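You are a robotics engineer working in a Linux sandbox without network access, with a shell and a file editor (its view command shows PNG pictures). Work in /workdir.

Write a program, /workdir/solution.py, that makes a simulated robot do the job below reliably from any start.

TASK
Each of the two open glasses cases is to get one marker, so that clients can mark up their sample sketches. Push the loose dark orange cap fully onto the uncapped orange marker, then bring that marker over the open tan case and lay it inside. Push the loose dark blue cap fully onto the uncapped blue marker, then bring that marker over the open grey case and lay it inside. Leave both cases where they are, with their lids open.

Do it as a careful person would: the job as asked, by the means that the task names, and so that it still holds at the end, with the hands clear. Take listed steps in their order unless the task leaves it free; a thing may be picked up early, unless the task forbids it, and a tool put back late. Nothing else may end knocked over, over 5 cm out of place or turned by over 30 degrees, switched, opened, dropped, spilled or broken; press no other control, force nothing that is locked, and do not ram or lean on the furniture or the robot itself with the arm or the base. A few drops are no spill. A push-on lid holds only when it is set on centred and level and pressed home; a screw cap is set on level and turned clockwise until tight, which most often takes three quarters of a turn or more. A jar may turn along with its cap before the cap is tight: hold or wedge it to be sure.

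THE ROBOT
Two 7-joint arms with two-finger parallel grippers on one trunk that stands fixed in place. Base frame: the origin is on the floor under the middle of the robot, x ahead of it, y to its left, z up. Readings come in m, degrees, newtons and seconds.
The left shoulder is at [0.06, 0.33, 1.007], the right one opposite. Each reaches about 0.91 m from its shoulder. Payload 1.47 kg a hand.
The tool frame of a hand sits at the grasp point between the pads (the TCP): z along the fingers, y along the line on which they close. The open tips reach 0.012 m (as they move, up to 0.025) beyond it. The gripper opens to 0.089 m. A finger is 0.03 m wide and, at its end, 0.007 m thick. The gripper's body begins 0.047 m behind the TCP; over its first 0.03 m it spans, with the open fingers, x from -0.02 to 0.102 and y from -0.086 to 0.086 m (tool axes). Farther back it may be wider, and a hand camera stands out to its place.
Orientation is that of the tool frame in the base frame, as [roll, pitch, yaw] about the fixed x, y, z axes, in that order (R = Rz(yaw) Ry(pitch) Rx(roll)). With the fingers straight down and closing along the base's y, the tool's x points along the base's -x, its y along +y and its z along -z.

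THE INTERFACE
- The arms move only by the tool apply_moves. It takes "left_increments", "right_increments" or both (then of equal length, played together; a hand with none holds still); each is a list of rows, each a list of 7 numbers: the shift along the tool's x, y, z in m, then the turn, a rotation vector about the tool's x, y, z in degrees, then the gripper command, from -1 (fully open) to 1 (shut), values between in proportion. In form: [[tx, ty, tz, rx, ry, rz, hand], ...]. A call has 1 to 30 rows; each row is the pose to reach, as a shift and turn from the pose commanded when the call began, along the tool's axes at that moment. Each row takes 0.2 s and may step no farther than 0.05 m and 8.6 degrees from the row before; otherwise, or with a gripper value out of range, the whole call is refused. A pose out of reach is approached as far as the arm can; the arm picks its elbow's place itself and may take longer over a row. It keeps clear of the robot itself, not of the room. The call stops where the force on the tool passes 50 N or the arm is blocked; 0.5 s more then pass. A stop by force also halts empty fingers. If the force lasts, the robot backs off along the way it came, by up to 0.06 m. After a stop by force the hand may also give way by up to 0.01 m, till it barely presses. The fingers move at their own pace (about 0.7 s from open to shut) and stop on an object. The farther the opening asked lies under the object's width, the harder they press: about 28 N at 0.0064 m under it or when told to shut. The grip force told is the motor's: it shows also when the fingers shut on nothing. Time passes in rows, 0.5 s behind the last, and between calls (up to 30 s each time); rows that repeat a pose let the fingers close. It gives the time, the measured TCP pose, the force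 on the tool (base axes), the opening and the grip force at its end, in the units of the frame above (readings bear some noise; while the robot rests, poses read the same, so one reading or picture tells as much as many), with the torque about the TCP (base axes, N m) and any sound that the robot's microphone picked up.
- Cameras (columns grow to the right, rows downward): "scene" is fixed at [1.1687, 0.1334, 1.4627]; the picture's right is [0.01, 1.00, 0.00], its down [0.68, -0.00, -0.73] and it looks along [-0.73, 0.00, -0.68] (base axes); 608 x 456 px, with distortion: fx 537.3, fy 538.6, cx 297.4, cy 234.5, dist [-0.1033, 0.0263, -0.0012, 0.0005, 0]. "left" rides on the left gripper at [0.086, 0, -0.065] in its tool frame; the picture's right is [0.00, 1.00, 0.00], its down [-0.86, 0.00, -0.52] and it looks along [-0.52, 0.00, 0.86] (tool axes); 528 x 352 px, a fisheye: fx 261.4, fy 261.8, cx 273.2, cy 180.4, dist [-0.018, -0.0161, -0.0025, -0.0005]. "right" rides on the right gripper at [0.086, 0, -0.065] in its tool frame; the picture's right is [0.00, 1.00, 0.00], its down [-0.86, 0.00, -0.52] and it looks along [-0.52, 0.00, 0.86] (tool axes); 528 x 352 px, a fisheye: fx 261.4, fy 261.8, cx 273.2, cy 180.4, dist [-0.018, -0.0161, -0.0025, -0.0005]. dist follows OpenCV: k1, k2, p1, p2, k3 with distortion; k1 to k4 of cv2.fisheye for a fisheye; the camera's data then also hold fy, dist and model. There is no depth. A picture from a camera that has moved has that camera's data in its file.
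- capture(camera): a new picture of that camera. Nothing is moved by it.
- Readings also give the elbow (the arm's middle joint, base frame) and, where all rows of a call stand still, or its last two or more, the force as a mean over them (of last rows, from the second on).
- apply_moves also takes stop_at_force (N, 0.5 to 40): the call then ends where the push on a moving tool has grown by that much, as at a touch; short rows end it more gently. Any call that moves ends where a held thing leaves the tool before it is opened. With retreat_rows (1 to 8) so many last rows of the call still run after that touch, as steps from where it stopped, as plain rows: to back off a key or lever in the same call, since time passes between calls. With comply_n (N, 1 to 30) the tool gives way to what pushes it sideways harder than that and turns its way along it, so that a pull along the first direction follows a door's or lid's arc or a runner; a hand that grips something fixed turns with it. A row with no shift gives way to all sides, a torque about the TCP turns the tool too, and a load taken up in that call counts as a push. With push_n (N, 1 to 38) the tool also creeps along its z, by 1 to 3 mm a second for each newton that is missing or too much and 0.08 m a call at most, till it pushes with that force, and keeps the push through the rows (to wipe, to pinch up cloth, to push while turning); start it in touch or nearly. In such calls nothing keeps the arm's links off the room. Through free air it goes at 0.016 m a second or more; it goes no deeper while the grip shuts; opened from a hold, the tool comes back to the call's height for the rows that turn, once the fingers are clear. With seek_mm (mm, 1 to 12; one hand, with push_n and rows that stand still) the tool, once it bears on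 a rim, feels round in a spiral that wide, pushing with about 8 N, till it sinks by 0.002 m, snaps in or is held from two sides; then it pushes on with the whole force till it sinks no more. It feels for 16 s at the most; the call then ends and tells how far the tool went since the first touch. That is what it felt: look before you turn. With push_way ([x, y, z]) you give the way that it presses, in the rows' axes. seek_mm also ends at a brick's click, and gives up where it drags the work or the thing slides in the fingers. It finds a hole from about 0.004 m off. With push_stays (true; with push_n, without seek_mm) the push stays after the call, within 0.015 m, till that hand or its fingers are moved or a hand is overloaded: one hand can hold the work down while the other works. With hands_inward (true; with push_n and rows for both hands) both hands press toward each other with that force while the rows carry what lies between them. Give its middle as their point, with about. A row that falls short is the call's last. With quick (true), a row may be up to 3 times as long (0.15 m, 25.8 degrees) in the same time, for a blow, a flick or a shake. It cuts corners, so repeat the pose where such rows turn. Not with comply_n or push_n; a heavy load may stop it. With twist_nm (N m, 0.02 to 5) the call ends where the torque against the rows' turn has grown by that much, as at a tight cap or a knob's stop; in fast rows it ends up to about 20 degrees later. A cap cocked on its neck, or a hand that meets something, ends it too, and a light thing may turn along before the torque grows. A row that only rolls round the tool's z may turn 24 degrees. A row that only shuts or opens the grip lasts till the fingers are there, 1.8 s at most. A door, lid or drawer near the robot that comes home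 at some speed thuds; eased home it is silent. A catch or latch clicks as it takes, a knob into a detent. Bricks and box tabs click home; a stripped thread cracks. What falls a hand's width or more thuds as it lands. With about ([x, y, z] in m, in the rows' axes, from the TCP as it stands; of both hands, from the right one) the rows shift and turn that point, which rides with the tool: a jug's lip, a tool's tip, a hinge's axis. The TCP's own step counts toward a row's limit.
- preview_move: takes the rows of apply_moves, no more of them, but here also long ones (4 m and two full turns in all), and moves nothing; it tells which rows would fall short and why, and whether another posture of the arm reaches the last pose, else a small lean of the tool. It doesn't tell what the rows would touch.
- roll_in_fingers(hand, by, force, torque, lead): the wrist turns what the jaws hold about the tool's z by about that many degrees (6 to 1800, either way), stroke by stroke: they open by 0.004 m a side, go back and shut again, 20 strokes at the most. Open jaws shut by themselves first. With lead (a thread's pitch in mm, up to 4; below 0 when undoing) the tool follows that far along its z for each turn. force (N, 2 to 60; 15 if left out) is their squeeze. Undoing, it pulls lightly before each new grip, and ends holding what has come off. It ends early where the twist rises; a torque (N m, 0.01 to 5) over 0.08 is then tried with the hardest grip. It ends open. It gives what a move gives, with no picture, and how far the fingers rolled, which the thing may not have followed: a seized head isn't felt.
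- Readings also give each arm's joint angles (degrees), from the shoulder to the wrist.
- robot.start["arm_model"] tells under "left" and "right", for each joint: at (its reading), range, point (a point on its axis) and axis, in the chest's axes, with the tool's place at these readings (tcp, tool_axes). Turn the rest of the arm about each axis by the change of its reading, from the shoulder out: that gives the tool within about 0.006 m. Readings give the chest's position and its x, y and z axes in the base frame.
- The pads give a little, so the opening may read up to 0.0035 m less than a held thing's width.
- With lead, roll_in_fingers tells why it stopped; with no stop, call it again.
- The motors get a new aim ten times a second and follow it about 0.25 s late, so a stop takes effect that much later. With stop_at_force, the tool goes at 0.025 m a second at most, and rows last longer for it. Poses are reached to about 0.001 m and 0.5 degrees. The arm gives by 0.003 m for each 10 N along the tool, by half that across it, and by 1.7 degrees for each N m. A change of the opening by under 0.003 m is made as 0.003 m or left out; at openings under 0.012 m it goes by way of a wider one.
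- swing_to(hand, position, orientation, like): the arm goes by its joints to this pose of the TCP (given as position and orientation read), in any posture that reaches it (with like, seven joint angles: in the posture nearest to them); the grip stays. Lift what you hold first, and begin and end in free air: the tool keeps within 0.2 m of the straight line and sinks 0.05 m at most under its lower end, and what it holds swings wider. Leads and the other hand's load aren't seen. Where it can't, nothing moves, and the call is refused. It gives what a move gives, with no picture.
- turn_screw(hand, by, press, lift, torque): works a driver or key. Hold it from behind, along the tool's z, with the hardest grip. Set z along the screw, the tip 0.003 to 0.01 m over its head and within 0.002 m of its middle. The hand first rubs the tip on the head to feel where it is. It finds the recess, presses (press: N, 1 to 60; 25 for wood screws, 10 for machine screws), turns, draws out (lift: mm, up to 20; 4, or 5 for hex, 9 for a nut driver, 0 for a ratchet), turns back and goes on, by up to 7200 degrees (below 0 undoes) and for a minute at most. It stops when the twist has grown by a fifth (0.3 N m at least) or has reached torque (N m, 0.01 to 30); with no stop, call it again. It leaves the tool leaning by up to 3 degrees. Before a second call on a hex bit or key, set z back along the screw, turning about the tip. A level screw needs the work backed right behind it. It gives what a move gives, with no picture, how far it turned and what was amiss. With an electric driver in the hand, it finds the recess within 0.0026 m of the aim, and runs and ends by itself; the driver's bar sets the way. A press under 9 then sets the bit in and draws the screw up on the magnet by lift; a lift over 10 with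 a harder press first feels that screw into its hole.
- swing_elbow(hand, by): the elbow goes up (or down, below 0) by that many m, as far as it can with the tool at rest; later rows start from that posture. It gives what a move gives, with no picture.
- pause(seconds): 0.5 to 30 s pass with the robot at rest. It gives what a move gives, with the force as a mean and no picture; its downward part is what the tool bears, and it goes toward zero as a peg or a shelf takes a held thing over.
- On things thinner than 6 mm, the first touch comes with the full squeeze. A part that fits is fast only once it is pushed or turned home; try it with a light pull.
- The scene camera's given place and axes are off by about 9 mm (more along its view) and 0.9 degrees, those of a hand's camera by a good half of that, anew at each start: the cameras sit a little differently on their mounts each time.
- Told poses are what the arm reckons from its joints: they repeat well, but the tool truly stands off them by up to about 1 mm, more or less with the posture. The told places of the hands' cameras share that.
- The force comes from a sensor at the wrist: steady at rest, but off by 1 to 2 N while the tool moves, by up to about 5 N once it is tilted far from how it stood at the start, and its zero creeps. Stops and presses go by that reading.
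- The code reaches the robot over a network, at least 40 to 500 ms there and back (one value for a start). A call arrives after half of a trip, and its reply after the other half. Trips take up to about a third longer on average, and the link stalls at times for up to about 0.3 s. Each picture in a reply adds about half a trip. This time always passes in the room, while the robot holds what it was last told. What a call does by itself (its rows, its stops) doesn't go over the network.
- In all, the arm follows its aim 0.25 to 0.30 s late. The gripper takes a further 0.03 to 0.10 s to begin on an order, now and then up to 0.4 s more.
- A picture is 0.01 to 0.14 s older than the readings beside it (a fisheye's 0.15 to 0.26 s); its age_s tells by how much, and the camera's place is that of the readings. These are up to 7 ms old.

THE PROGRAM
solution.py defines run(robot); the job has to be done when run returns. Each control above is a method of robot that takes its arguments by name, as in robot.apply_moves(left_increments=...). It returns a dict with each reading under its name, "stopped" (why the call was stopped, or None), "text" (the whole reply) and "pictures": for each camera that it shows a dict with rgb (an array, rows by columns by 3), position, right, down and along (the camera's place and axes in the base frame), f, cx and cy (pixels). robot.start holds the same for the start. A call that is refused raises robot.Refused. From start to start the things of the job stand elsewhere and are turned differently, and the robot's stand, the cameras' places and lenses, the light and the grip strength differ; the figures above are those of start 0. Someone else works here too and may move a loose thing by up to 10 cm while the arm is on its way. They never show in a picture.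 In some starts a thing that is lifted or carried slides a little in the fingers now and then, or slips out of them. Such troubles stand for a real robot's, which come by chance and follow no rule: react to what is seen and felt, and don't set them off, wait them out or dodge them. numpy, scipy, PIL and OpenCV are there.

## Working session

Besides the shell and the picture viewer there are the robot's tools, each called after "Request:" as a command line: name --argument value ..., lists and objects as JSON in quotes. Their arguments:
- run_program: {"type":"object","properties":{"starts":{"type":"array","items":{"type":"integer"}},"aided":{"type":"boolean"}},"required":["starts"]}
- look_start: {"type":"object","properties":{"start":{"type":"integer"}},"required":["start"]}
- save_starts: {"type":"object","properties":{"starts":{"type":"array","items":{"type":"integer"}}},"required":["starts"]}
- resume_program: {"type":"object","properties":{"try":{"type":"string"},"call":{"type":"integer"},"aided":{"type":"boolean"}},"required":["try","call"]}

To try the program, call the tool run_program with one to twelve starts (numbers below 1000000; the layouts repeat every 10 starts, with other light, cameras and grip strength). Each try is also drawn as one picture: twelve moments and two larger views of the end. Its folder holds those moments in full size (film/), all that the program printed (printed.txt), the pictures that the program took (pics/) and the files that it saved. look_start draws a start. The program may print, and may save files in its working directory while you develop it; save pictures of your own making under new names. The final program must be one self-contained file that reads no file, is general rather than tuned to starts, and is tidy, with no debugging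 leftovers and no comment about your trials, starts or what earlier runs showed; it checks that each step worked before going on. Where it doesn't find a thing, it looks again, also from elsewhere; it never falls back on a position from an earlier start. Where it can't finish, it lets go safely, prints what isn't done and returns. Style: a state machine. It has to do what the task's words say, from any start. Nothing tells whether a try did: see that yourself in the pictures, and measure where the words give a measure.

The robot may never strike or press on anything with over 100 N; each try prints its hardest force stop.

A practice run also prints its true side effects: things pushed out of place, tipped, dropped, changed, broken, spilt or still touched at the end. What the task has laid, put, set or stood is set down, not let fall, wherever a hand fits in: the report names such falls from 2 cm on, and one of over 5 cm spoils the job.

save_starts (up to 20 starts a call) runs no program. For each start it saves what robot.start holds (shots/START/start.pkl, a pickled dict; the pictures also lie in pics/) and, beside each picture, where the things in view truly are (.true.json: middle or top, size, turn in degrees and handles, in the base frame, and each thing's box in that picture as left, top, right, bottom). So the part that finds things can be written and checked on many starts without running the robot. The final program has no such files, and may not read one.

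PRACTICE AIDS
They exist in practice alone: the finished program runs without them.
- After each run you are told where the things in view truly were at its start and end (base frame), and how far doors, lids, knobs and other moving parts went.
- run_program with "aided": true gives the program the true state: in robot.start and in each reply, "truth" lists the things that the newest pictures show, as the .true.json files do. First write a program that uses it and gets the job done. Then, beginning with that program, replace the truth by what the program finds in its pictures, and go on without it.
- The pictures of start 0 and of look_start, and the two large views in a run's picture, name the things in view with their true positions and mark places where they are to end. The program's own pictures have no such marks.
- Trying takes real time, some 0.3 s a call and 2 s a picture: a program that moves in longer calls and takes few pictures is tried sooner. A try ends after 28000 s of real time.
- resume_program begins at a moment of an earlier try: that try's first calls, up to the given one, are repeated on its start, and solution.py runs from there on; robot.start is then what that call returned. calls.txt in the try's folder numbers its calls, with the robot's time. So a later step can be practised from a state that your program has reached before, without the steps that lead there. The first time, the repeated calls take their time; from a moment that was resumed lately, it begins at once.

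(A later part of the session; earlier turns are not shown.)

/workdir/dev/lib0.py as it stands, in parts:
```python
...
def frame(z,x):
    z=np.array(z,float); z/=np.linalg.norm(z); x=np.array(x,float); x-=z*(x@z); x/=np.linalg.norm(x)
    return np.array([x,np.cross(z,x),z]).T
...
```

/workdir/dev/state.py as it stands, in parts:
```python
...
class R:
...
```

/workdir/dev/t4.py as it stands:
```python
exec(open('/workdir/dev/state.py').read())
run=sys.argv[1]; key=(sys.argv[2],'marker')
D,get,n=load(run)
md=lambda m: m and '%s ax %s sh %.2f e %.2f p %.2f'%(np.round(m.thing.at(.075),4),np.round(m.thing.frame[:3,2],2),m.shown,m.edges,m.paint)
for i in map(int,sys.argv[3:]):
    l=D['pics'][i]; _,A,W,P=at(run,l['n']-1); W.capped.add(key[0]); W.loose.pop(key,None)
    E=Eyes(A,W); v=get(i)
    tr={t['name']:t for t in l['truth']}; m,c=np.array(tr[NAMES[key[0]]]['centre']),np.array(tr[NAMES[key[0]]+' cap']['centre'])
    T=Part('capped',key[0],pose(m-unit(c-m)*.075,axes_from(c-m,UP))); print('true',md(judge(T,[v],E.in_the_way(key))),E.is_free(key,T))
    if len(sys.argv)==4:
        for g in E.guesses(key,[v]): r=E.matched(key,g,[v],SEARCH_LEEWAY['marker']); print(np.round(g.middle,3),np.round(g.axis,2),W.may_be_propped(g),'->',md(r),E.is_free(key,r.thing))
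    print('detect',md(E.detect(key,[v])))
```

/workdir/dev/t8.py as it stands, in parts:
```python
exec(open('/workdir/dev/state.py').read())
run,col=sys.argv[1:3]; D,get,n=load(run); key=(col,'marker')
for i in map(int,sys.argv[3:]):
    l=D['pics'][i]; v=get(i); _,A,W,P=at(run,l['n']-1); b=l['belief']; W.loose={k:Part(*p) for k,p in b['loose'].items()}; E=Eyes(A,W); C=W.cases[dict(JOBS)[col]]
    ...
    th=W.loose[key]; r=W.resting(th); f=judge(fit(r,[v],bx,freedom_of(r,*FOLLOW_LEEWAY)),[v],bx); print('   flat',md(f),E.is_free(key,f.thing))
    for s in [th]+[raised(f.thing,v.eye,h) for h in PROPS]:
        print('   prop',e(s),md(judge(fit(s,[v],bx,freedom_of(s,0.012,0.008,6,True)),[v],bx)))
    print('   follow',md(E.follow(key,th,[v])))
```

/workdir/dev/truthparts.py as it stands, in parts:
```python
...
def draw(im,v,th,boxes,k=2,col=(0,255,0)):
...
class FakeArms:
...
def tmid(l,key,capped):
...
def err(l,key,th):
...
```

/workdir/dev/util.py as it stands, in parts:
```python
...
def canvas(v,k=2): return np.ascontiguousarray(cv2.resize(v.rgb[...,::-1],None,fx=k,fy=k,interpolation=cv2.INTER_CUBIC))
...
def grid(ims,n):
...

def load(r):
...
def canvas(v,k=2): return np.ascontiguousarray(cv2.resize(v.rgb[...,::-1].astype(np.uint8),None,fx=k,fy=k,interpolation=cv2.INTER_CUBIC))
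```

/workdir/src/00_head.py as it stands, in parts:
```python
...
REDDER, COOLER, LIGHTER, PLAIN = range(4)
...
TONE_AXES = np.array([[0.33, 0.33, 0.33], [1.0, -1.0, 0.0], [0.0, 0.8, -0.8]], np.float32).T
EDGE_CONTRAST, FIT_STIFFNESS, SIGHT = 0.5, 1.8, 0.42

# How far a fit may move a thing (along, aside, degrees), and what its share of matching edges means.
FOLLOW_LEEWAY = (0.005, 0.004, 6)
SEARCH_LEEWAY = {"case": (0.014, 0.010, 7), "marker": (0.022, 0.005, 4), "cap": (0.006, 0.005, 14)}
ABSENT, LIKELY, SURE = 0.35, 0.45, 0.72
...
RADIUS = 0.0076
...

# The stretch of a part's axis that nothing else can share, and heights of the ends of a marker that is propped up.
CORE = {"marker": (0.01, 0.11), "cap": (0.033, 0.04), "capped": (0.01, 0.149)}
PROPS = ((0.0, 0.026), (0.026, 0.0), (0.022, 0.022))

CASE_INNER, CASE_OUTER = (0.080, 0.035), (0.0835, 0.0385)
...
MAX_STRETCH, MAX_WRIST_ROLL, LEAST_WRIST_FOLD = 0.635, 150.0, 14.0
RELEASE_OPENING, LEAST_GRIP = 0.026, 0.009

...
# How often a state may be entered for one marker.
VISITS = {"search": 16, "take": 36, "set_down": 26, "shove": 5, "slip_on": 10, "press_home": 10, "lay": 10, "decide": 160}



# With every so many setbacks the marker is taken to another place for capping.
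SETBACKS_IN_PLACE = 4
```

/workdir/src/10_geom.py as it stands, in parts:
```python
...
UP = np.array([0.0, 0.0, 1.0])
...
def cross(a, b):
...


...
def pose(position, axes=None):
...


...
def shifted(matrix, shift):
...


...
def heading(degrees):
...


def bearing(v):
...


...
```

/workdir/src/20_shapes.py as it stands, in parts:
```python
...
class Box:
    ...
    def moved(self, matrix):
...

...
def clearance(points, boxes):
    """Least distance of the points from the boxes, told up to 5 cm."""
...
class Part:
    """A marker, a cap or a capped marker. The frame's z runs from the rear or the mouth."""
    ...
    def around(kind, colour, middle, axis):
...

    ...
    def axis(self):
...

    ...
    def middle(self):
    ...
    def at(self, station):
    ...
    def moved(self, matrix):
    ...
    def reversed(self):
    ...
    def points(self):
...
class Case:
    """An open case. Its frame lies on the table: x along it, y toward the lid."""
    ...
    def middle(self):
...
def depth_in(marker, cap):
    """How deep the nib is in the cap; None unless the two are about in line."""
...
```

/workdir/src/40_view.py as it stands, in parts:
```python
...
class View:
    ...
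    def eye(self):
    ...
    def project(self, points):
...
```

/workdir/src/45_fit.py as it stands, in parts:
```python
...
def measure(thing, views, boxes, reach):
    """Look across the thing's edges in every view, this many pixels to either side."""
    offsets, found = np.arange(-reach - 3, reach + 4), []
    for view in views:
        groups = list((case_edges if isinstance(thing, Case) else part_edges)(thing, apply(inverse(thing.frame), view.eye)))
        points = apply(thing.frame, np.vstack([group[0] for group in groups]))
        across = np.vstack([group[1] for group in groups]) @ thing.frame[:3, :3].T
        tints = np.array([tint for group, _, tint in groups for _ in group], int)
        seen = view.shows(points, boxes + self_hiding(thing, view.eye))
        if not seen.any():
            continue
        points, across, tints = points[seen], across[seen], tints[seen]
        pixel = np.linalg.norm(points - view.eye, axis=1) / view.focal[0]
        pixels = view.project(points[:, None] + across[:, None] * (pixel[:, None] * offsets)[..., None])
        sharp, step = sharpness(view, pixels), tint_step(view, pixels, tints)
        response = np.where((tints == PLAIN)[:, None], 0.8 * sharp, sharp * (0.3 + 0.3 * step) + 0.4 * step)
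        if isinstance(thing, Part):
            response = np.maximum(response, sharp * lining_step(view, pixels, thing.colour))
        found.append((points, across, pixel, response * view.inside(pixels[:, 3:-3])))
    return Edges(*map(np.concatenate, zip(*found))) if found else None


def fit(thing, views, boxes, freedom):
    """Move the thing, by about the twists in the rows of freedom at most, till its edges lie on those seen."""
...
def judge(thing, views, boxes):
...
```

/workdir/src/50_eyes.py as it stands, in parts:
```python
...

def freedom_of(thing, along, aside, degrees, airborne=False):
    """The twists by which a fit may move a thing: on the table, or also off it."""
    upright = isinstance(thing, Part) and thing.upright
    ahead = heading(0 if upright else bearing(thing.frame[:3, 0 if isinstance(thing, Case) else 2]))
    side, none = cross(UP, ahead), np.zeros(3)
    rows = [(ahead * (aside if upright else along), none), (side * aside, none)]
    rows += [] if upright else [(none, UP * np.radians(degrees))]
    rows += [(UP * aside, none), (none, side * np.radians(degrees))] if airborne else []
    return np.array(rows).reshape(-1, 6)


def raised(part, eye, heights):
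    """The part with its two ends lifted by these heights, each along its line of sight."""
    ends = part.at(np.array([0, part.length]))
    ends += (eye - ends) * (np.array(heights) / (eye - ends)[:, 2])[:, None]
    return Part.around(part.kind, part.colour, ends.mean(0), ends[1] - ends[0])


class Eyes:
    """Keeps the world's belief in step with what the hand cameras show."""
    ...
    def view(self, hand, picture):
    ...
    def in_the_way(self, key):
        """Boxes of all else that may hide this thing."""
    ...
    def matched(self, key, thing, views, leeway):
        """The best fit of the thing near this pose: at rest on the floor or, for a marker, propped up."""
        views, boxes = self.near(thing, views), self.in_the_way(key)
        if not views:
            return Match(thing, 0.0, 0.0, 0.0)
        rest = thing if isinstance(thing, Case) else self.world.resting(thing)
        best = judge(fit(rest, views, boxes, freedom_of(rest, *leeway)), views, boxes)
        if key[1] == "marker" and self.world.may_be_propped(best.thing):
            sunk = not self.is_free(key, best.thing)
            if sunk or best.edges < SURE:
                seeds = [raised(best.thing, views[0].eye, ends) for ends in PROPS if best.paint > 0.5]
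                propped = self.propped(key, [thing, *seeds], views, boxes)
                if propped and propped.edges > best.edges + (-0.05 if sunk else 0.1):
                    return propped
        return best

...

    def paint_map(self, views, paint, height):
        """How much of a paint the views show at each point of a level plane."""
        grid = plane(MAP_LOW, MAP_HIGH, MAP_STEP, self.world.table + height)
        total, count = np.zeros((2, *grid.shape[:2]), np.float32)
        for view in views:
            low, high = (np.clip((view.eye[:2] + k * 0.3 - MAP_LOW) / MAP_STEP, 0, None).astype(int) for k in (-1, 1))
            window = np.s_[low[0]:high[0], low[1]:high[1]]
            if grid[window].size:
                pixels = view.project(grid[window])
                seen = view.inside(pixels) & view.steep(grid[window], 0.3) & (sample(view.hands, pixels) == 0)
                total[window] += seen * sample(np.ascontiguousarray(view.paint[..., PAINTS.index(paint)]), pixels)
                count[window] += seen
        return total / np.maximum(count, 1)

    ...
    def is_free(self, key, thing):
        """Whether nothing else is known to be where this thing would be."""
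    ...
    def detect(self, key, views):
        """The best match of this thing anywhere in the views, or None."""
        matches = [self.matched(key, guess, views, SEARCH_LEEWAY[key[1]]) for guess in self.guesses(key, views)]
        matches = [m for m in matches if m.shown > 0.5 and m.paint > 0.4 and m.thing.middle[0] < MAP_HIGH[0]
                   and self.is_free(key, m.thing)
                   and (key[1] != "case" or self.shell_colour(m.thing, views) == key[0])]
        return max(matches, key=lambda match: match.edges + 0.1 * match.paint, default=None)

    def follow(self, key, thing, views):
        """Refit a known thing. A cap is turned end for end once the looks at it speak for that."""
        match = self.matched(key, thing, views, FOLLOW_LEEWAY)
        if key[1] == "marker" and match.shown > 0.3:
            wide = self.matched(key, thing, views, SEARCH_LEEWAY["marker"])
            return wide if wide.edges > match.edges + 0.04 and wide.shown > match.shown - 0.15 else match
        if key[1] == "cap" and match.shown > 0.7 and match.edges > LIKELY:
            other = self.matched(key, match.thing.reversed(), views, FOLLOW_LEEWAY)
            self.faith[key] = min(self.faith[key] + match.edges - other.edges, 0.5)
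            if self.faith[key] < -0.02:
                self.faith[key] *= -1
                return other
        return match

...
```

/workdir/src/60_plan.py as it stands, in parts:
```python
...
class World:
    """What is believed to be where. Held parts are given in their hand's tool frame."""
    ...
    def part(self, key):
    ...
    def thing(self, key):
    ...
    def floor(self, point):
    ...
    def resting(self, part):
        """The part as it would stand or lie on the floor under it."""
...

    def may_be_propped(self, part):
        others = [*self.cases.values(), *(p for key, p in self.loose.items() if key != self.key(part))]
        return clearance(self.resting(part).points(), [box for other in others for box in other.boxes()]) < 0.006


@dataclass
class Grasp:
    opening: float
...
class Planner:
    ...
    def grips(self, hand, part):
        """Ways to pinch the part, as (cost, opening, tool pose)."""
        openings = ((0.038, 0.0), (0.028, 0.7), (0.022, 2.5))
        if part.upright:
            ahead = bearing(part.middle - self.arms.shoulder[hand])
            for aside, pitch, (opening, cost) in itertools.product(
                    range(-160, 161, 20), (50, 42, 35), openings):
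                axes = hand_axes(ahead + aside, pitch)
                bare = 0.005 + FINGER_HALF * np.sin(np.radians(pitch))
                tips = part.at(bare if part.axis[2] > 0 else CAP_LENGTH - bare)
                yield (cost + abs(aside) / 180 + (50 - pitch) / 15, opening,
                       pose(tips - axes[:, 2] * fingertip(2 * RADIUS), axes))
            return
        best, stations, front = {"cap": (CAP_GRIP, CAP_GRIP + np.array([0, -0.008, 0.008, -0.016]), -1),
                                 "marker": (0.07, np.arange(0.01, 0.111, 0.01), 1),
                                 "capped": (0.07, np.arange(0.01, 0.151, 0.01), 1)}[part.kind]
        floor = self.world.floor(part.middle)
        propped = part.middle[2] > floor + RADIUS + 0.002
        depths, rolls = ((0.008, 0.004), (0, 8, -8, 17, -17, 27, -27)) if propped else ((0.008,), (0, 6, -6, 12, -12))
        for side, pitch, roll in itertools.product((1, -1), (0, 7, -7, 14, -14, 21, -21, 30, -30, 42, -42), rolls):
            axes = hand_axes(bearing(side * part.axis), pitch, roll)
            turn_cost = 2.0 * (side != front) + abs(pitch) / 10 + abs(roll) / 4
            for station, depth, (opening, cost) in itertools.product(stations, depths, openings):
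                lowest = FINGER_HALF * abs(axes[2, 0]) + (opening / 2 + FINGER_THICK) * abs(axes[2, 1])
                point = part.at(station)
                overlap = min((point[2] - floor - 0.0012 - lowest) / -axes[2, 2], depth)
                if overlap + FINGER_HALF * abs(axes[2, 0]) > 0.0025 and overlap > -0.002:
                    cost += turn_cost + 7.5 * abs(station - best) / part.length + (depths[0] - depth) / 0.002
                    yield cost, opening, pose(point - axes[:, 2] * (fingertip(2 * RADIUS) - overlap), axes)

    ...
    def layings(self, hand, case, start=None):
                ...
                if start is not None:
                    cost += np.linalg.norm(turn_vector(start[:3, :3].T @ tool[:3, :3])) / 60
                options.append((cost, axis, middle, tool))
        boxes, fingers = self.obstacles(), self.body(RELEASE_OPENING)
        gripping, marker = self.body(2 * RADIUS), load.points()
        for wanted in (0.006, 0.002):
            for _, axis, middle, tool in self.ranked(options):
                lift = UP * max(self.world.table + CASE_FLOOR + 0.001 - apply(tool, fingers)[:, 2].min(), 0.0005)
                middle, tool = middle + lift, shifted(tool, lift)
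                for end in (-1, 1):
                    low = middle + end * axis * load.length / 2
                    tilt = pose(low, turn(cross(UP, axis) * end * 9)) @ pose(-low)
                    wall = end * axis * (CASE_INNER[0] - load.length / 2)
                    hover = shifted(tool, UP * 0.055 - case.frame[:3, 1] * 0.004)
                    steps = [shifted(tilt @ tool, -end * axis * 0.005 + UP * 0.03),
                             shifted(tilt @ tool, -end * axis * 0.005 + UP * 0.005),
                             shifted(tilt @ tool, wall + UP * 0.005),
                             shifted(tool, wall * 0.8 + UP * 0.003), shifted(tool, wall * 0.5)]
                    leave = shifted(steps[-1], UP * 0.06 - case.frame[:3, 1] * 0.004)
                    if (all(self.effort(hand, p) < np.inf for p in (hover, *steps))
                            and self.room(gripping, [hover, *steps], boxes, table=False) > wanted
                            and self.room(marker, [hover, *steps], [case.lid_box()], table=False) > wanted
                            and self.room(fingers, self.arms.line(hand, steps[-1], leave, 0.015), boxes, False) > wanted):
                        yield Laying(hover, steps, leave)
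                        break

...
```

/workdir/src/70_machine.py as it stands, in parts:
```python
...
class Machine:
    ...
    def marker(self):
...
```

```bash
cd /workdir && export OMP_NUM_THREADS=1 OPENBLAS_NUM_THREADS=1 && cat > dev/t11.py <<'E'
exec(open('/workdir/dev/state.py').read())
# follow from the logged belief; scores and errors against truth, for several values of a constant
name,vals=sys.argv[1],eval(sys.argv[2]); R={}
for run in sys.argv[3:]:
    D,get,n=load(run)
    for i,l in enumerate(D['pics']):
        if i<n: continue
        v=None; _,A,W,P=(None,)*4
        for key,p in l['belief']['loose'].items():
            T=Part(*p); t=tmid(l,key,0); eye=l['T'][l['cam']][:3,3]
            if t is None or np.linalg.norm(T.middle-eye)>0.13 or np.linalg.norm(err(l,key,T))>4: continue
            if v is None:
                v=get(i); W=World(); W.table=.75; b=l['belief']; W.cases={k:Case(k,f) for k,f in b['cases'].items()}; W.loose={k:Part(*q) for k,q in b['loose'].items()}; W.held={h:q and Part(*q) for h,q in b['held'].items()}; E=Eyes(FakeArms(l),W)
            bx=E.in_the_way(key)
            for val in vals:
                globals()[name]=val; r=W.resting(T); m=judge(fit(r,[v],bx,freedom_of(r,*FOLLOW_LEEWAY)),[v],bx)
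                if m.shown<0.45: continue
                e=err(l,key,m.thing); gap=np.nan
                if T.kind=='cap' and m.shown>0.7:
                    r=W.resting(m.thing.reversed()); gap=m.edges-judge(fit(r,[v],bx,freedom_of(r,*FOLLOW_LEEWAY)),[v],bx).edges
                ax=heading(0) if T.upright else T.axis
                R.setdefault((T.kind+'^'*int(T.upright),key[0],val),[]).append((m.edges,abs(e@ax),abs(e@cross(UP,ax)),gap))
for k in sorted(R):
    a=np.array(R[k]); print(k,len(a),'edges',np.round(np.percentile(a[:,0],[5,50]),2),'along',np.round(np.percentile(a[:,1],[50,95]),2),'aside',np.round(np.percentile(a[:,2],[50,95]),2),'flip gap',np.round(np.nanpercentile(a[:,3],[3,15,50]),2) if k[0][:3]=='cap' and k[0]!='capped' else '')
E
python3 - <<'E'
p='src/45_fit.py'; s=open(p).read()
s=s.replace('''        pixels = view.project(points[:, None] + across[:, None] * (pixel[:, None] * offsets)[..., None])
''','''        steps = offsets + BLOOM * np.isin(tints, (REDDER, COOLER))[:, None]
        pixels = view.project(points[:, None] + across[:, None] * (pixel[:, None] * steps)[..., None])
''')
open(p,'w').write(s)
p='src/00_head.py'; s=open(p).read()
s=s.replace('''EDGE_CONTRAST, FIT_STIFFNESS, SIGHT = 0.5, 1.8, 0.42
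''','''EDGE_CONTRAST, FIT_STIFFNESS, SIGHT = 0.5, 1.8, 0.42

# Blur makes a coloured part look this many pixels larger on every side.
BLOOM = 0.8
''')
open(p,'w').write(s)
E
(python3 dev/t11.py BLOOM "(0,0.5,0.8,1.1)" 013_start27 013_start28 014_start34 014_start36 014_start37 014_start38 >/tmp/f1 2>&1 & python3 dev/t11.py BLOOM "(0,0.5,0.8,1.1)" 014_start39 014_start40 014_start41 014_start42 014_start43 017_start53 >/tmp/f2 2>&1; wait); cat /tmp/f1; echo; cat /tmp/f2
```

```text
('cap', 'blue', 0) 54 edges [0.76 0.82] along [0.67 1.77] aside [0.31 0.91] flip gap [0.01 0.04 0.09]
('cap', 'blue', 0.5) 54 edges [0.75 0.82] along [0.74 2.02] aside [0.29 0.97] flip gap [0.03 0.05 0.08]
('cap', 'blue', 0.8) 54 edges [0.74 0.81] along [0.85 2.29] aside [0.3  0.99] flip gap [0.01 0.04 0.09]
('cap', 'blue', 1.1) 54 edges [0.73 0.79] along [0.95 2.74] aside [0.33 1.12] flip gap [-0.    0.02  0.09]
('cap', 'orange', 0) 53 edges [0.64 0.71] along [0.57 1.38] aside [0.5  1.41] flip gap [0.02 0.05 0.08]
('cap', 'orange', 0.5) 54 edges [0.64 0.71] along [0.65 1.51] aside [0.42 1.3 ] flip gap [0.01 0.06 0.09]
('cap', 'orange', 0.8) 53 edges [0.64 0.71] along [0.75 1.63] aside [0.34 1.26] flip gap [0.   0.06 0.09]
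('cap', 'orange', 1.1) 53 edges [0.64 0.71] along [0.74 1.91] aside [0.31 1.13] flip gap [0.02 0.06 0.1 ]
('cap^', 'blue', 0) 90 edges [0.57 0.78] along [0.45 1.29] aside [0.54 1.24] flip gap [0.02 0.06 0.1 ]
('cap^', 'blue', 0.5) 90 edges [0.56 0.75] along [0.5  1.85] aside [0.64 1.53] flip gap [-0.01  0.02  0.09]
('cap^', 'blue', 0.8) 90 edges [0.56 0.73] along [0.54 2.11] aside [0.69 1.76] flip gap [-0.03  0.01  0.08]
('cap^', 'blue', 1.1) 89 edges [0.54 0.7 ] along [0.74 2.29] aside [0.78 2.75] flip gap [-0.04  0.01  0.08]
('cap^', 'orange', 0) 35 edges [0.58 0.74] along [0.36 0.74] aside [0.29 0.97] flip gap [0.05 0.07 0.09]
('cap^', 'orange', 0.5) 35 edges [0.57 0.74] along [0.42 0.72] aside [0.36 1.09] flip gap [0.03 0.05 0.08]
('cap^', 'orange', 0.8) 35 edges [0.58 0.72] along [0.44 0.78] aside [0.46 1.23] flip gap [0.01 0.03 0.09]
('cap^', 'orange', 1.1) 35 edges [0.58 0.7 ] along [0.58 1.12] aside [0.5  1.44] flip gap [0.02 0.04 0.08]
('capped', 'blue', 0) 28 edges [0.72 0.83] along [0.17 0.94] aside [0.35 0.81] flip gap 
('capped', 'blue', 0.5) 28 edges [0.74 0.86] along [0.25 1.03] aside [0.34 0.7 ] flip gap 
('capped', 'blue', 0.8) 28 edges [0.78 0.86] along [0.25 1.11] aside [0.31 0.7 ] flip gap 
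('capped', 'blue', 1.1) 28 edges [0.78 0.84] along [0.31 1.21] aside [0.31 0.75] flip gap 
('capped', 'orange', 0) 41 edges [0.63 0.69] along [0.23 0.78] aside [0.37 2.66] flip gap 
('capped', 'orange', 0.5) 41 edges [0.67 0.72] along [0.18 0.83] aside [0.42 2.11] flip gap 
('capped', 'orange', 0.8) 41 edges [0.68 0.74] along [0.22 0.88] aside [0.36 1.89] flip gap 
('capped', 'orange', 1.1) 41 edges [0.69 0.75] along [0.27 0.87] aside [0.34 1.3 ] flip gap 
('marker', 'blue', 0) 114 edges [0.78 0.83] along [0.64 1.65] aside [0.26 1.38] flip gap 
('marker', 'blue', 0.5) 113 edges [0.77 0.84] along [0.75 1.93] aside [0.24 1.01] flip gap 
('marker', 'blue', 0.8) 112 edges [0.76 0.83] along [0.73 2.08] aside [0.25 1.07] flip gap 
('marker', 'blue', 1.1) 109 edges [0.74 0.8 ] along [0.69 2.22] aside [0.24 1.04] flip gap 
('marker', 'orange', 0) 90 edges [0.5  0.62] along [0.43 1.39] aside [0.7  1.52] flip gap 
('marker', 'orange', 0.5) 88 edges [0.53 0.65] along [0.42 1.33] aside [0.54 1.22] flip gap 
('marker', 'orange', 0.8) 86 edges [0.54 0.67] along [0.42 1.73] aside [0.5  1.08] flip gap 
('marker', 'orange', 1.1) 84 edges [0.55 0.65] along [0.53 1.9 ] aside [0.47 1.04] flip gap 

('cap', 'blue', 0) 53 edges [0.77 0.83] along [0.61 1.49] aside [0.26 0.77] flip gap [0.03 0.05 0.1 ]
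('cap', 'blue', 0.5) 52 edges [0.76 0.81] along [0.82 1.7 ] aside [0.27 0.85] flip gap [0.03 0.05 0.09]
('cap', 'blue', 0.8) 51 edges [0.75 0.8 ] along [1.01 1.84] aside [0.29 0.95] flip gap [0.01 0.04 0.09]
('cap', 'blue', 1.1) 51 edges [0.72 0.77] along [1.24 2.28] aside [0.28 1.02] flip gap [0.   0.02 0.07]
('cap', 'orange', 0) 42 edges [0.62 0.7 ] along [0.39 1.02] aside [0.48 0.97] flip gap [0.01 0.02 0.1 ]
('cap', 'orange', 0.5) 41 edges [0.63 0.71] along [0.49 1.6 ] aside [0.3  0.95] flip gap [0.02 0.04 0.08]
('cap', 'orange', 0.8) 40 edges [0.62 0.7 ] along [0.59 1.67] aside [0.35 0.92] flip gap [0.02 0.04 0.11]
('cap', 'orange', 1.1) 39 edges [0.62 0.7 ] along [0.66 1.62] aside [0.31 0.94] flip gap [0.01 0.05 0.1 ]
('cap^', 'blue', 0) 133 edges [0.6  0.76] along [0.49 1.25] aside [0.33 1.35] flip gap [0.02 0.06 0.1 ]
('cap^', 'blue', 0.5) 133 edges [0.58 0.74] along [0.7  1.57] aside [0.38 2.06] flip gap [-0.02  0.02  0.09]
('cap^', 'blue', 0.8) 133 edges [0.58 0.71] along [0.83 1.57] aside [0.46 2.35] flip gap [-0.03  0.01  0.08]
('cap^', 'blue', 1.1) 133 edges [0.56 0.69] along [0.94 2.06] aside [0.54 2.43] flip gap [-0.02  0.02  0.08]
('cap^', 'orange', 0) 37 edges [0.58 0.76] along [0.3  0.66] aside [0.25 0.7 ] flip gap [0.01 0.04 0.07]
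('cap^', 'orange', 0.5) 37 edges [0.58 0.73] along [0.37 0.79] aside [0.28 0.62] flip gap [0.03 0.05 0.08]
('cap^', 'orange', 0.8) 37 edges [0.56 0.72] along [0.35 1.05] aside [0.35 0.7 ] flip gap [0.02 0.03 0.08]
('cap^', 'orange', 1.1) 37 edges [0.57 0.71] along [0.44 1.4 ] aside [0.37 0.9 ] flip gap [0.02 0.04 0.1 ]
('capped', 'blue', 0) 30 edges [0.7  0.82] along [0.26 0.86] aside [0.38 1.18] flip gap 
('capped', 'blue', 0.5) 30 edges [0.7  0.84] along [0.29 0.89] aside [0.35 1.  ] flip gap 
('capped', 'blue', 0.8) 30 edges [0.73 0.84] along [0.36 0.95] aside [0.34 0.92] flip gap 
('capped', 'blue', 1.1) 30 edges [0.75 0.82] along [0.41 0.94] aside [0.35 0.95] flip gap 
('capped', 'orange', 0) 35 edges [0.51 0.7 ] along [0.42 1.26] aside [0.32 1.92] flip gap 
('capped', 'orange', 0.5) 35 edges [0.51 0.72] along [0.41 1.15] aside [0.35 1.54] flip gap 
('capped', 'orange', 0.8) 35 edges [0.52 0.75] along [0.49 1.33] aside [0.39 1.4 ] flip gap 
('capped', 'orange', 1.1) 35 edges [0.51 0.75] along [0.48 1.26] aside [0.38 1.32] flip gap 
('marker', 'blue', 0) 114 edges [0.77 0.82] along [0.51 1.35] aside [0.31 1.03] flip gap 
('marker', 'blue', 0.5) 113 edges [0.76 0.83] along [0.6 1.5] aside [0.36 1.  ] flip gap 
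('marker', 'blue', 0.8) 113 edges [0.74 0.83] along [0.62 1.71] aside [0.37 1.19] flip gap 
('marker', 'blue', 1.1) 112 edges [0.74 0.82] along [0.66 2.9 ] aside [0.41 1.35] flip gap 
('marker', 'orange', 0) 83 edges [0.57 0.64] along [0.41 2.2 ] aside [0.42 1.48] flip gap 
('marker', 'orange', 0.5) 81 edges [0.59 0.67] along [0.49 2.3 ] aside [0.38 1.2 ] flip gap 
('marker', 'orange', 0.8) 81 edges [0.59 0.69] along [0.52 2.07] aside [0.38 1.2 ] flip gap 
('marker', 'orange', 1.1) 80 edges [0.59 0.69] along [0.67 2.44] aside [0.39 1.2 ] flip gap 
```

```bash
cd /workdir && export OMP_NUM_THREADS=1 OPENBLAS_NUM_THREADS=1 && python3 - <<'E'
p='src/45_fit.py'; s=open(p).read()
s=s.replace('''        steps = offsets + BLOOM * np.isin(tints, (REDDER, COOLER))[:, None]
''','''        bright = isinstance(thing, Part) and thing.kind != "cap"
        steps = offsets + BLOOM * bright * (abs(across @ thing.frame[:3, 2:3]) < 0.2)
''')
open(p,'w').write(s)
p='src/00_head.py'; s=open(p).read()
s=s.replace('''# Blur makes a coloured part look this many pixels larger on every side.
BLOOM = 0.8''','''# Blur makes a marker look this many pixels wider on either side.
BLOOM = 0.7''')
s=s.replace('''# The stretch of a part's axis that nothing else can share, and heights of the ends of a marker that is propped up.
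''','''# The stretch of a part's axis that nothing else can share, and rough heights of the ends of a propped marker.
''').replace("PROPS = ((0.0, 0.026), (0.026, 0.0), (0.022, 0.022))","PROPS = ((0.0, 0.022), (0.022, 0.0), (0.02, 0.02))")
open(p,'w').write(s)

p='src/60_plan.py'; s=open(p).read()
old=s[s.index("    def may_be_propped"):s.index("@dataclass\nclass Grasp")]
new='''    def supports(self, marker):
        """Boxes of all that a marker could lie across; a cap on its nib isn't among them."""
        others = [part for key, part in self.loose.items()
                  if key != self.key(marker) and not (part.kind == "cap" and depth_in(marker, part) is not None)]
        return [box for other in (*self.cases.values(), *others) for box in other.boxes()]

    def may_be_propped(self, marker):
        return clearance(self.resting(marker).points(), self.supports(marker)) < 0.008

    def is_propped(self, part):
        return not part.upright and part.middle[2] > self.floor(part.middle) + RADIUS + 0.003

    def settled(self, marker):
        """A propped marker let down onto what's under it, about its low end or level; None if nothing bears it."""
        boxes, ends = self.supports(marker), marker.at(np.array([0, marker.length]))
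        level = abs(marker.axis[2]) < 0.04
        floors = np.array([self.floor(end) for end in ends]) + RADIUS
        lifted = np.ones(2) if level else np.eye(2)[ends[:, 2].argmax()]
        for rise in np.arange(0.044, 0.011, -0.001):
            ends[:, 2] = floors + rise * lifted
            trial = Part.around(marker.kind, marker.colour, ends.mean(0), ends[1] - ends[0])
            halves = (trial.at(np.linspace(-0.002, marker.length + 0.002, 60)) - UP * RADIUS).reshape(2, -1, 3)
            if all(clearance(half, boxes) < 0.001 for half in halves[lifted > 0]):
                return trial
        return None


'''
s=s.replace(old,new)
s=s.replace("propped = part.middle[2] > floor + RADIUS + 0.002\n","propped = self.world.is_propped(part)\n")
open(p,'w').write(s)

p='src/50_eyes.py'; s=open(p).read()
old=s[s.index('        if key[1] == "marker" and self.world.may_be_propped'):s.index("    def paint_map")]
new='''        if key[1] != "marker" or not self.world.may_be_propped(best.thing):
            return best
        seeds = [thing] if self.world.is_propped(thing) else []
        if best.paint > 0.3 and self.merit(key, best) < SURE:
            seeds += [raised(best.thing, views[0].eye, heights) for heights in PROPS]
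        matches = [best]
        for seed in seeds:
            seed = self.world.settled(fit(seed, views, boxes, freedom_of(seed, 0.008, 0.004, 4)))
            if seed:
                matches.append(judge(fit(seed, views, boxes, freedom_of(seed, 0.003, 0.002, 2)), views, boxes))
        return max(matches, key=lambda match: self.merit(key, match))

    def merit(self, key, match):
        """A match's share of edges, less if it has a marker in an unlikely or an impossible pose."""
        if key[1] != "marker" or not match.shown:
            return match.edges
        return match.edges - 0.05 * self.world.is_propped(match.thing) - 0.15 * (not self.is_free(key, match.thing))

'''
s=s.replace(old,new)
old=s[s.index("def freedom_of"):s.index("def raised")]
new='''def freedom_of(thing, along, aside, degrees):
    """The twists by which a fit may move a thing over the table."""
    upright = isinstance(thing, Part) and thing.upright
    ahead = heading(0 if upright else bearing(thing.frame[:3, 0 if isinstance(thing, Case) else 2]))
    side, none = cross(UP, ahead), np.zeros(3)
    rows = [(ahead * (aside if upright else along), none), (side * aside, none)]
    rows += [] if upright else [(none, UP * np.radians(degrees))]
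    return np.array(rows).reshape(-1, 6)


'''
s=s.replace(old,new)
s=s.replace("key=lambda match: match.edges + 0.1 * match.paint, default=None)","key=lambda match: self.merit(key, match) + 0.1 * match.paint, default=None)")
s=s.replace("            return wide if wide.edges > match.edges + 0.04 and wide.shown > match.shown - 0.15 else match","            better = self.merit(key, wide) > self.merit(key, match) + 0.04\n            return wide if better and wide.shown > match.shown - 0.15 else match")
open(p,'w').write(s)
p='dev/t8.py'; s=open(p).read()
s=s.replace("md(judge(fit(s,[v],bx,freedom_of(s,0.012,0.008,6,True)),[v],bx)))","(lambda q: q and md(judge(fit(q,[v],bx,freedom_of(q,0.003,0.002,2)),[v],bx)))(W.settled(fit(s,[v],bx,freedom_of(s,0.008,0.004,4)))))").replace("for s in [th]+[","for s in [")
open(p,'w').write(s)
E
python3 dev/t8.py 017_start44 orange 54 55 56 60 61 62;  python3 dev/t8.py 014_start36 orange 38 44
```

```text
54 true [[56, -14, 9], [-99, 7, 32]] sh 1.00 e 0.57 p 0.76 case err [ 0.6 -1.6 -0. ]
   flat [[61, -16, 10], [-96, 9, 10]] sh 0.93 e 0.50 p 0.68 False
   prop [[58, -16, 10], [-97, 4, 31]] [[56, -15, 10], [-98, 5, 33]] sh 1.00 e 0.66 p 0.75
   prop [[44, -19, 34], [-109, 11, 7]] None
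   prop [[45, -18, 30], [-111, 6, 30]] None
   follow [[56, -16, 10], [-99, 5, 33]] sh 1.00 e 0.66 p 0.73
55 true [[56, -14, 9], [-99, 7, 32]] sh 1.00 e 0.54 p 0.68 case err [ 0.6 -1.6 -0. ]
   flat [[66, -17, 10], [-90, 8, 10]] sh 0.93 e 0.55 p 0.58 False
   prop [[62, -17, 10], [-94, 3, 31]] [[56, -16, 10], [-99, 5, 33]] sh 1.00 e 0.66 p 0.63
   prop [[47, -20, 34], [-106, 11, 7]] None
   prop [[46, -19, 30], [-110, 6, 30]] None
   follow [[56, -16, 10], [-99, 5, 33]] sh 1.00 e 0.66 p 0.63
56 true [[56, -14, 9], [-99, 7, 32]] sh 1.00 e 0.56 p 0.35 case err [ 0.6 -1.6 -0. ]
   flat [[69, -17, 10], [-87, 7, 10]] sh 0.93 e 0.49 p 0.29 False
   prop [[63, -17, 10], [-93, 3, 31]] [[56, -15, 10], [-98, 6, 33]] sh 1.00 e 0.69 p 0.33
   prop [[40, -20, 37], [-111, 13, 4]] None
   prop [[39, -18, 30], [-117, 7, 30]] None
   follow [[70, -17, 10], [-86, 7, 10]] sh 0.92 e 0.49 p 0.28
60 true [[78, 0, 9], [-79, -2, 28]] sh 1.00 e 0.57 p 0.56 case err [ 0.9 -1.3 -0. ]
   flat [[85, 1, 10], [-73, -2, 10]] sh 1.00 e 0.54 p 0.56 True
   prop [[81, 0, 10], [-76, -7, 31]] [[76, 0, 10], [-81, -5, 31]] sh 1.00 e 0.70 p 0.53
   prop [[67, -5, 34], [-88, -2, 7]] None
   prop [[67, -4, 30], [-91, -7, 30]] None
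   follow [[76, 0, 10], [-81, -5, 31]] sh 1.00 e 0.70 p 0.53
61 true [[77, -1, 9], [-80, -2, 28]] sh 1.00 e 0.57 p 0.71 case err [ 0.4 -1.8 -0. ]
   flat [[83, -1, 10], [-75, -2, 10]] sh 1.00 e 0.56 p 0.68 True
   prop [[83, -1, 10], [-74, -7, 32]] [[77, -2, 10], [-80, -4, 30]] sh 1.00 e 0.69 p 0.69
   prop [[69, -7, 34], [-87, -1, 8]] None
   prop [[71, -6, 30], [-87, -6, 30]] None
   follow [[77, -2, 10], [-80, -4, 30]] sh 1.00 e 0.69 p 0.69
62 true [[78, 3, 9], [-79, 0, 28]] sh 1.00 e 0.57 p 0.38 case err [ 0.9  1.5 -0. ]
   flat [[86, 3, 10], [-72, 1, 10]] sh 1.00 e 0.50 p 0.38 True
   prop [[85, 3, 10], [-71, -4, 31]] [[77, 3, 10], [-79, -2, 30]] sh 1.00 e 0.72 p 0.38
   prop [[64, -4, 35], [-91, 2, 6]] None
   prop [[67, -2, 30], [-91, -4, 30]] None
   follow [[77, 3, 10], [-79, -2, 30]] sh 1.00 e 0.72 p 0.38
38 true [[-79, 0, 10], [79, -2, 10]] sh 1.00 e 0.72 p 0.94 case err [-0.9  0.2  0. ]
   flat [[-79, -1, 10], [79, -1, 10]] sh 1.00 e 0.73 p 0.93 True
   prop [[-78, -1, 10], [78, -5, 31]] None
   prop [[-66, -5, 33], [90, -1, 8]] None
   prop [[-68, -4, 30], [90, -5, 30]] None
   follow [[-79, -1, 10], [79, -1, 10]] sh 1.00 e 0.73 p 0.93
44 true [[-79, 0, 10], [79, -2, 10]] sh 1.00 e 0.80 p 0.72 case err [-0.9  0.2  0. ]
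   flat [[-79, 0, 10], [79, 0, 10]] sh 1.00 e 0.80 p 0.75 True
   prop [[-83, 1, 9], [71, -26, 32]] None
   prop [[-73, -25, 32], [82, 0, 9]] [[-77, -23, 30], [78, 1, 10]] sh 1.00 e 0.76 p 0.69
   prop [[-81, -22, 30], [77, -23, 30]] None
   follow [[-79, 0, 10], [79, 0, 10]] sh 1.00 e 0.80 p 0.75
```

```bash
cd /workdir && export OMP_NUM_THREADS=1 OPENBLAS_NUM_THREADS=1 && python3 - <<'E'
p='src/50_eyes.py'; s=open(p).read()
s=s.replace("if best.paint > 0.3 and self.merit(key, best) < SURE:","if best.paint > 0.2:")
open(p,'w').write(s)
p='src/60_plan.py'; s=open(p).read()
s=s.replace('''                middle, tool = middle + lift, shifted(tool, lift)
                for end in (-1, 1):
''','''                middle, tool = middle + lift, shifted(tool, lift)
                for end in (-1, 1) if lift[2] < MOST_FALL else ():
''')
s=s.replace("wall = end * axis * (CASE_INNER[0] - load.length / 2)\n","wall = end * axis * (CASE_INNER[0] - load.length / 2 + 0.001)\n")
s=s.replace("shifted(tool, wall * 0.8 + UP * 0.003), shifted(tool, wall * 0.5)]","shifted(tool, wall * 0.9 + UP * 0.003), shifted(tool, wall * 0.7)]")
open(p,'w').write(s)
p='src/00_head.py'; s=open(p).read()
s=s.replace("RELEASE_OPENING, LEAST_GRIP = 0.026, 0.009","RELEASE_OPENING, LEAST_GRIP, MOST_FALL = 0.026, 0.009, 0.006")
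s=s.replace('''"decide": 160}



# With''','''"decide": 160}

# With''')
open(p,'w').write(s)
E
(python3 dev/fuzz2.py 1 30 > /tmp/f1 2>&1; python3 dev/t4.py 016_start44 orange 67 68 70 72 75 77 79 80 | grep detect >> /tmp/f1; python3 dev/t4.py 017_start45 blue 86 87 88 >> /tmp/f1 ) &  (python3 dev/t6.py 013_start27 014_start36 014_start37 014_start41 014_start42 014_start43; python3 dev/replay.py 014_start36:90 014_start37:90) > /tmp/f2 2>&1; wait; cat /tmp/f1 /tmp/f2
```

```text
{'direct': 30} {'direct': 9}
detect [0.6117 0.3003 0.7719] ax [ 0.77 -0.62  0.16] sh 1.00 e 0.71 p 0.92
detect [0.612  0.3003 0.7719] ax [ 0.77 -0.62  0.16] sh 1.00 e 0.69 p 0.91
detect [0.6122 0.3002 0.7719] ax [ 0.77 -0.62  0.16] sh 1.00 e 0.75 p 0.91
detect [0.6125 0.3029 0.7787] ax [ 0.75 -0.67 -0.01] sh 1.00 e 0.71 p 0.74
detect [0.612  0.3003 0.7719] ax [ 0.77 -0.62  0.16] sh 1.00 e 0.64 p 0.71
detect [0.6155 0.3023 0.7787] ax [ 0.71 -0.7  -0.01] sh 1.00 e 0.70 p 0.66
detect [0.6117 0.3004 0.7719] ax [ 0.77 -0.62  0.16] sh 1.00 e 0.68 p 0.89
detect [0.6118 0.3006 0.7719] ax [ 0.77 -0.61  0.16] sh 1.00 e 0.72 p 0.95
true [ 0.522 -0.232  0.771] ax [-0.99 -0.06 -0.14] sh 1.00 e 0.76 p 0.89 True
detect [ 0.5214 -0.231   0.7712] ax [-0.99 -0.07 -0.14] sh 1.00 e 0.85 p 0.89
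true [ 0.522 -0.232  0.771] ax [-0.99 -0.06 -0.14] sh 1.00 e 0.79 p 0.91 True
detect [ 0.5219 -0.2311  0.7712] ax [-0.99 -0.07 -0.14] sh 1.00 e 0.85 p 0.89
true [ 0.522 -0.232  0.771] ax [-0.99 -0.06 -0.14] sh 1.00 e 0.77 p 0.91 True
detect [ 0.5214 -0.2308  0.7712] ax [-0.99 -0.07 -0.14] sh 1.00 e 0.86 p 0.91
013_start27 {'orange': ['38: 0.75/0.92 1mm, det 0.76 1mm', '44: 0.83/0.72 1mm, det 0.83 1mm', '45: 0.83/0.70 1mm, det 0.84 1mm'], 'blue': ['71: 0.83/0.77 1mm, det 0.83 1mm']}
014_start36 {'orange': ['38: 0.72/0.93 1mm, det 0.74 1mm', '44: 0.80/0.75 3mm, det 0.80 2mm', '45: 0.79/0.78 1mm, det 0.79 2mm'], 'blue': ['86: 0.77/0.89 1mm, det 0.78 1mm']}
014_start37 {'orange': ['40: 0.84/0.91 1mm, det 0.85 1mm', '46: 0.83/0.82 2mm, det 0.84 2mm', '47: 0.82/0.78 2mm, det 0.83 2mm'], 'blue': ['73: 0.73/0.74 1mm, det 0.73 1mm']}
014_start41 {'orange': ['38: 0.76/0.91 1mm, det 0.76 1mm', '49: 0.77/0.72 1mm, det 0.35 325mm'], 'blue': ['69: 0.73/0.83 1mm, det 0.74 1mm']}
014_start42 {'orange': ['38: 0.72/0.92 1mm, det 0.72 1mm', '44: 0.70/0.58 1mm, det 0.70 1mm', '45: 0.70/0.58 1mm, det 0.71 1mm'], 'blue': ['69: 0.69/0.79 1mm, det 0.70 0mm']}
014_start43 {'orange': ['39: 0.73/0.88 1mm, det 0.73 1mm', '47: 0.84/0.63 1mm, det 0.84 1mm', '48: 0.75/0.30 3mm, det None'], 'blue': ['70: 0.78/0.79 1mm, det 0.78 1mm']}
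014_start36 1.0s/pic err [1.  1.6] 54 b marker none; 60 b marker ok
014_start37 0.9s/pic err [0.7 1.4] 28 o marker off 11; 30 o marker ok; 61 b marker off 4; 64 b marker ok
```

```bash
cd /workdir && export OMP_NUM_THREADS=1 OPENBLAS_NUM_THREADS=1 && cat > dev/t12.py <<'E'
exec(open('/workdir/dev/state.py').read())
ims=[]
for a in sys.argv[1:]:
    run,col,idx=a.split(':'); D,get,n=load(run); key=(col,'marker')
    for i in map(int,idx.split(',')):
        l=D['pics'][i]; v=get(i); W=World(); W.table=.75; b=l['belief']; W.cases={k:Case(k,f) for k,f in b['cases'].items()}; W.loose={k:Part(*q) for k,q in b['loose'].items()}; W.held={h:q and Part(*q) for h,q in b['held'].items()}; E=Eyes(FakeArms(l),W)
        th=W.loose[key]; bx=E.in_the_way(key); e=err(l,key,th); T=th.moved(pose(-e/1000*[1,1,0]))
        md=lambda m: '%s sh %.2f e %.2f p %.2f'%(np.round(err(l,key,m.thing)[:2]),m.shown,m.edges,m.paint)
        print(run,i,'known',np.round(e[:2]),'| narrow',md(E.matched(key,th,[v],FOLLOW_LEEWAY)),'| wide',md(E.matched(key,th,[v],SEARCH_LEEWAY['marker'])),'| true',md(E.matched(key,T,[v],FOLLOW_LEEWAY)),'| follow',md(E.follow(key,th,[v])))
        im=canvas(v,1); draw(im,v,T,bx,1); ims.append(im)
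cv2.imwrite('dev/a.png',grid(ims,3))
E
python3 dev/t12.py 014_start37:orange:28,29 017_start44:blue:85,86 017_start52:orange:31,32
```

```text
014_start37 28 known [  4. -10.] | narrow [  4. -12.] sh 0.56 e 0.53 p 0.83 | wide [  3. -10.] sh 0.56 e 0.53 p 0.85 | true [1. 0.] sh 0.56 e 0.60 p 0.88 | follow [  4. -12.] sh 0.56 e 0.53 p 0.83
014_start37 29 known [  4. -10.] | narrow [  3. -10.] sh 0.62 e 0.50 p 0.77 | wide [  3. -10.] sh 0.62 e 0.50 p 0.77 | true [0. 0.] sh 0.58 e 0.64 p 0.90 | follow [  3. -10.] sh 0.62 e 0.50 p 0.77
017_start44 85 known [ 2. 11.] | narrow [ 1. 11.] sh 0.56 e 0.68 p 0.64 | wide [ 1. 13.] sh 0.56 e 0.71 p 0.67 | true [1. 1.] sh 0.56 e 0.84 p 0.69 | follow [ 1. 11.] sh 0.56 e 0.68 p 0.64
017_start44 86 known [ 1. 11.] | narrow [ 2. 11.] sh 0.67 e 0.75 p 0.65 | wide [ 2. 12.] sh 0.71 e 0.76 p 0.66 | true [2. 1.] sh 0.64 e 0.89 p 0.72 | follow [ 2. 11.] sh 0.67 e 0.75 p 0.65
017_start52 31 known [-1. 10.] | narrow [ 0. 11.] sh 0.53 e 0.60 p 0.84 | wide [ 0. 11.] sh 0.53 e 0.60 p 0.84 | true [ 0. -0.] sh 0.53 e 0.67 p 0.85 | follow [ 0. 11.] sh 0.53 e 0.60 p 0.84
017_start52 32 known [-0. 10.] | narrow [ 0. 10.] sh 0.72 e 0.56 p 0.68 | wide [ 0. 10.] sh 0.72 e 0.56 p 0.69 | true [ 1. -2.] sh 0.64 e 0.71 p 0.83 | follow [ 0. 10.] sh 0.72 e 0.56 p 0.68
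```

View /workdir/dev/a.png

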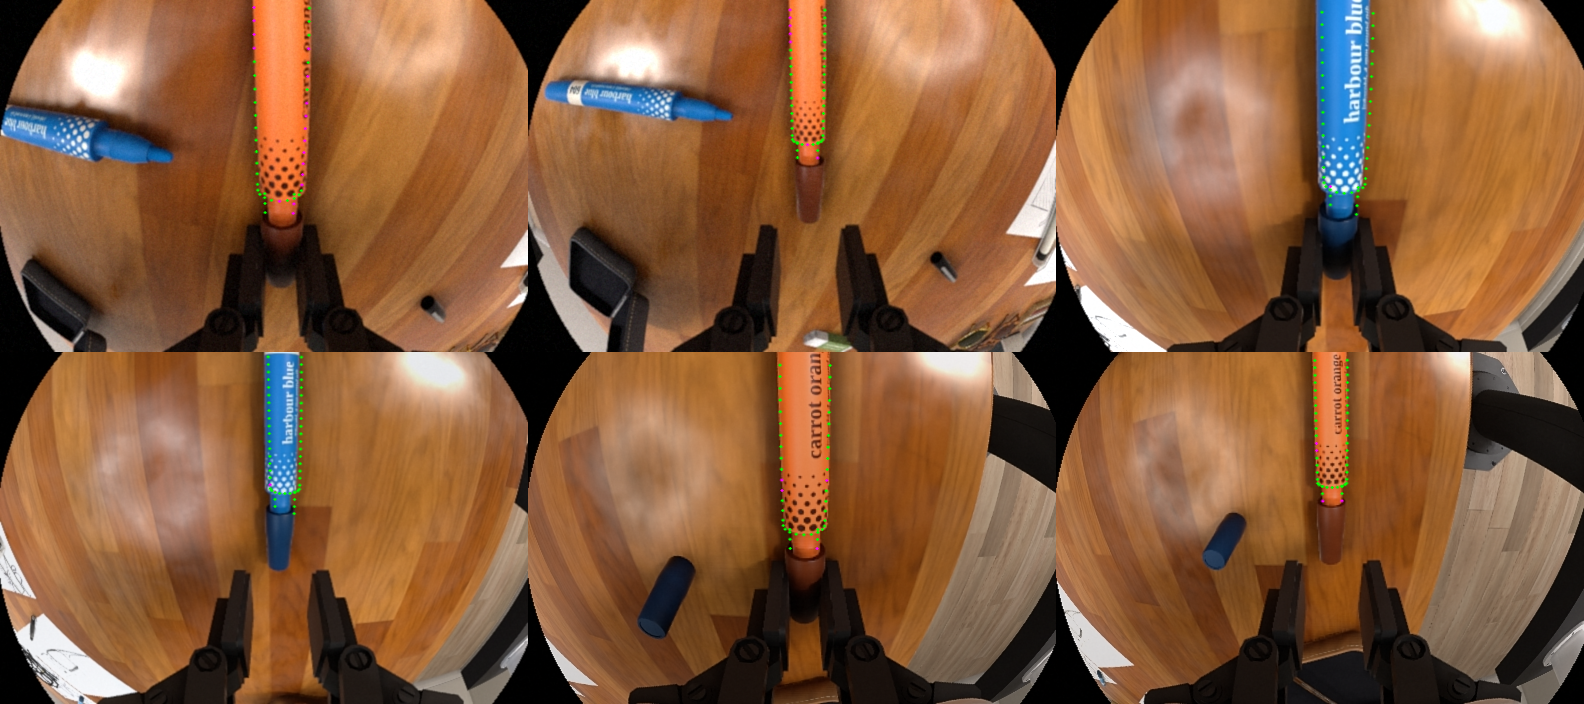

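```bash
cd /workdir && export OMP_NUM_THREADS=1 OPENBLAS_NUM_THREADS=1 && python3 - <<'E'
p='src/50_eyes.py'; s=open(p).read()
old=s[s.index('''            wide = self.matched(key, thing, views, SEARCH_LEEWAY["marker"])'''):s.index('''        if key[1] == "cap" and match.shown > 0.7''')]
new='''            pushed = thing.moved(pose(-0.009 * thing.axis))
            wide = max(self.matched(key, thing, views, SEARCH_LEEWAY["marker"]), self.matched(key, pushed, views, FOLLOW_LEEWAY),
                       key=lambda other: self.merit(key, other))
            better = self.merit(key, wide) > self.merit(key, match) + 0.04
            return wide if better and wide.shown > match.shown - 0.15 else match
'''
s=s.replace(old,new)
s=s.replace('''"""Refit a known thing. A cap is turned end for end once the looks at it speak for that."""''','''"""Refit a known thing. A marker may have been pushed back, and a cap may point the other way."""''')
open(p,'w').write(s)
E
python3 dev/t12.py 014_start37:orange:28,29 017_start44:blue:85,86 017_start52:orange:31,32 | sed 's/| narrow.*| follow/follow/'; (python3 dev/replay.py 014_start34:95 014_start38:90 014_start39:90 014_start40:90 013_start27:80 >/tmp/f1 2>&1 & python3 dev/replay.py 014_start41:90 014_start42:90 014_start43:90 017_start53:100 013_start28:80 > /tmp/f2 2>&1; wait); cat /tmp/f1 /tmp/f2
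```

```text
014_start37 28 known [  4. -10.] follow [1. 0.] sh 0.56 e 0.61 p 0.88
014_start37 29 known [  4. -10.] follow [0. 0.] sh 0.60 e 0.65 p 0.88
017_start44 85 known [ 2. 11.] follow [1. 1.] sh 0.57 e 0.84 p 0.66
017_start44 86 known [ 1. 11.] follow [2. 1.] sh 0.64 e 0.89 p 0.72
017_start52 31 known [-1. 10.] follow [ 0. -0.] sh 0.53 e 0.67 p 0.86
017_start52 32 known [-0. 10.] follow [ 1. -0.] sh 0.64 e 0.74 p 0.82
014_start34 0.9s/pic err [0.9 1.9] 23 o marker none; 28 o marker ok
014_start38 0.9s/pic err [1.2 1.8] 49 o marker off 23
014_start39 0.9s/pic err [0.7 1.8] 
014_start40 0.9s/pic err [1.  1.7] 41 grip marker [ 1 -1  2]->[ 0 -2  0]
013_start27 0.8s/pic err [0.7 1.3] 28 o marker off 5; 29 o marker ok
014_start41 0.8s/pic err [0.9 2.1] 31 g case off 5; 33 g case off 4; 42 grip marker [ 0 -3  2]->[ 1 -1  1]; 58 b marker off 4; 59 b marker ok; 68 g case ok; 69 g case off 4
014_start42 0.9s/pic err [0.8 1.3] 
014_start43 0.7s/pic err [0.7 1.1] 17 o cap none; 18 o cap ok; 38 grip capped [ 0  1 -1]->[ 0 -1  1]; 60 b marker off 4; 61 b marker ok
017_start53 0.9s/pic err [0.7 1.1] 88 b cap off 14 flipped
013_start28 0.9s/pic err [0.8 1.6] 28 o marker off 7; 29 o marker ok
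```

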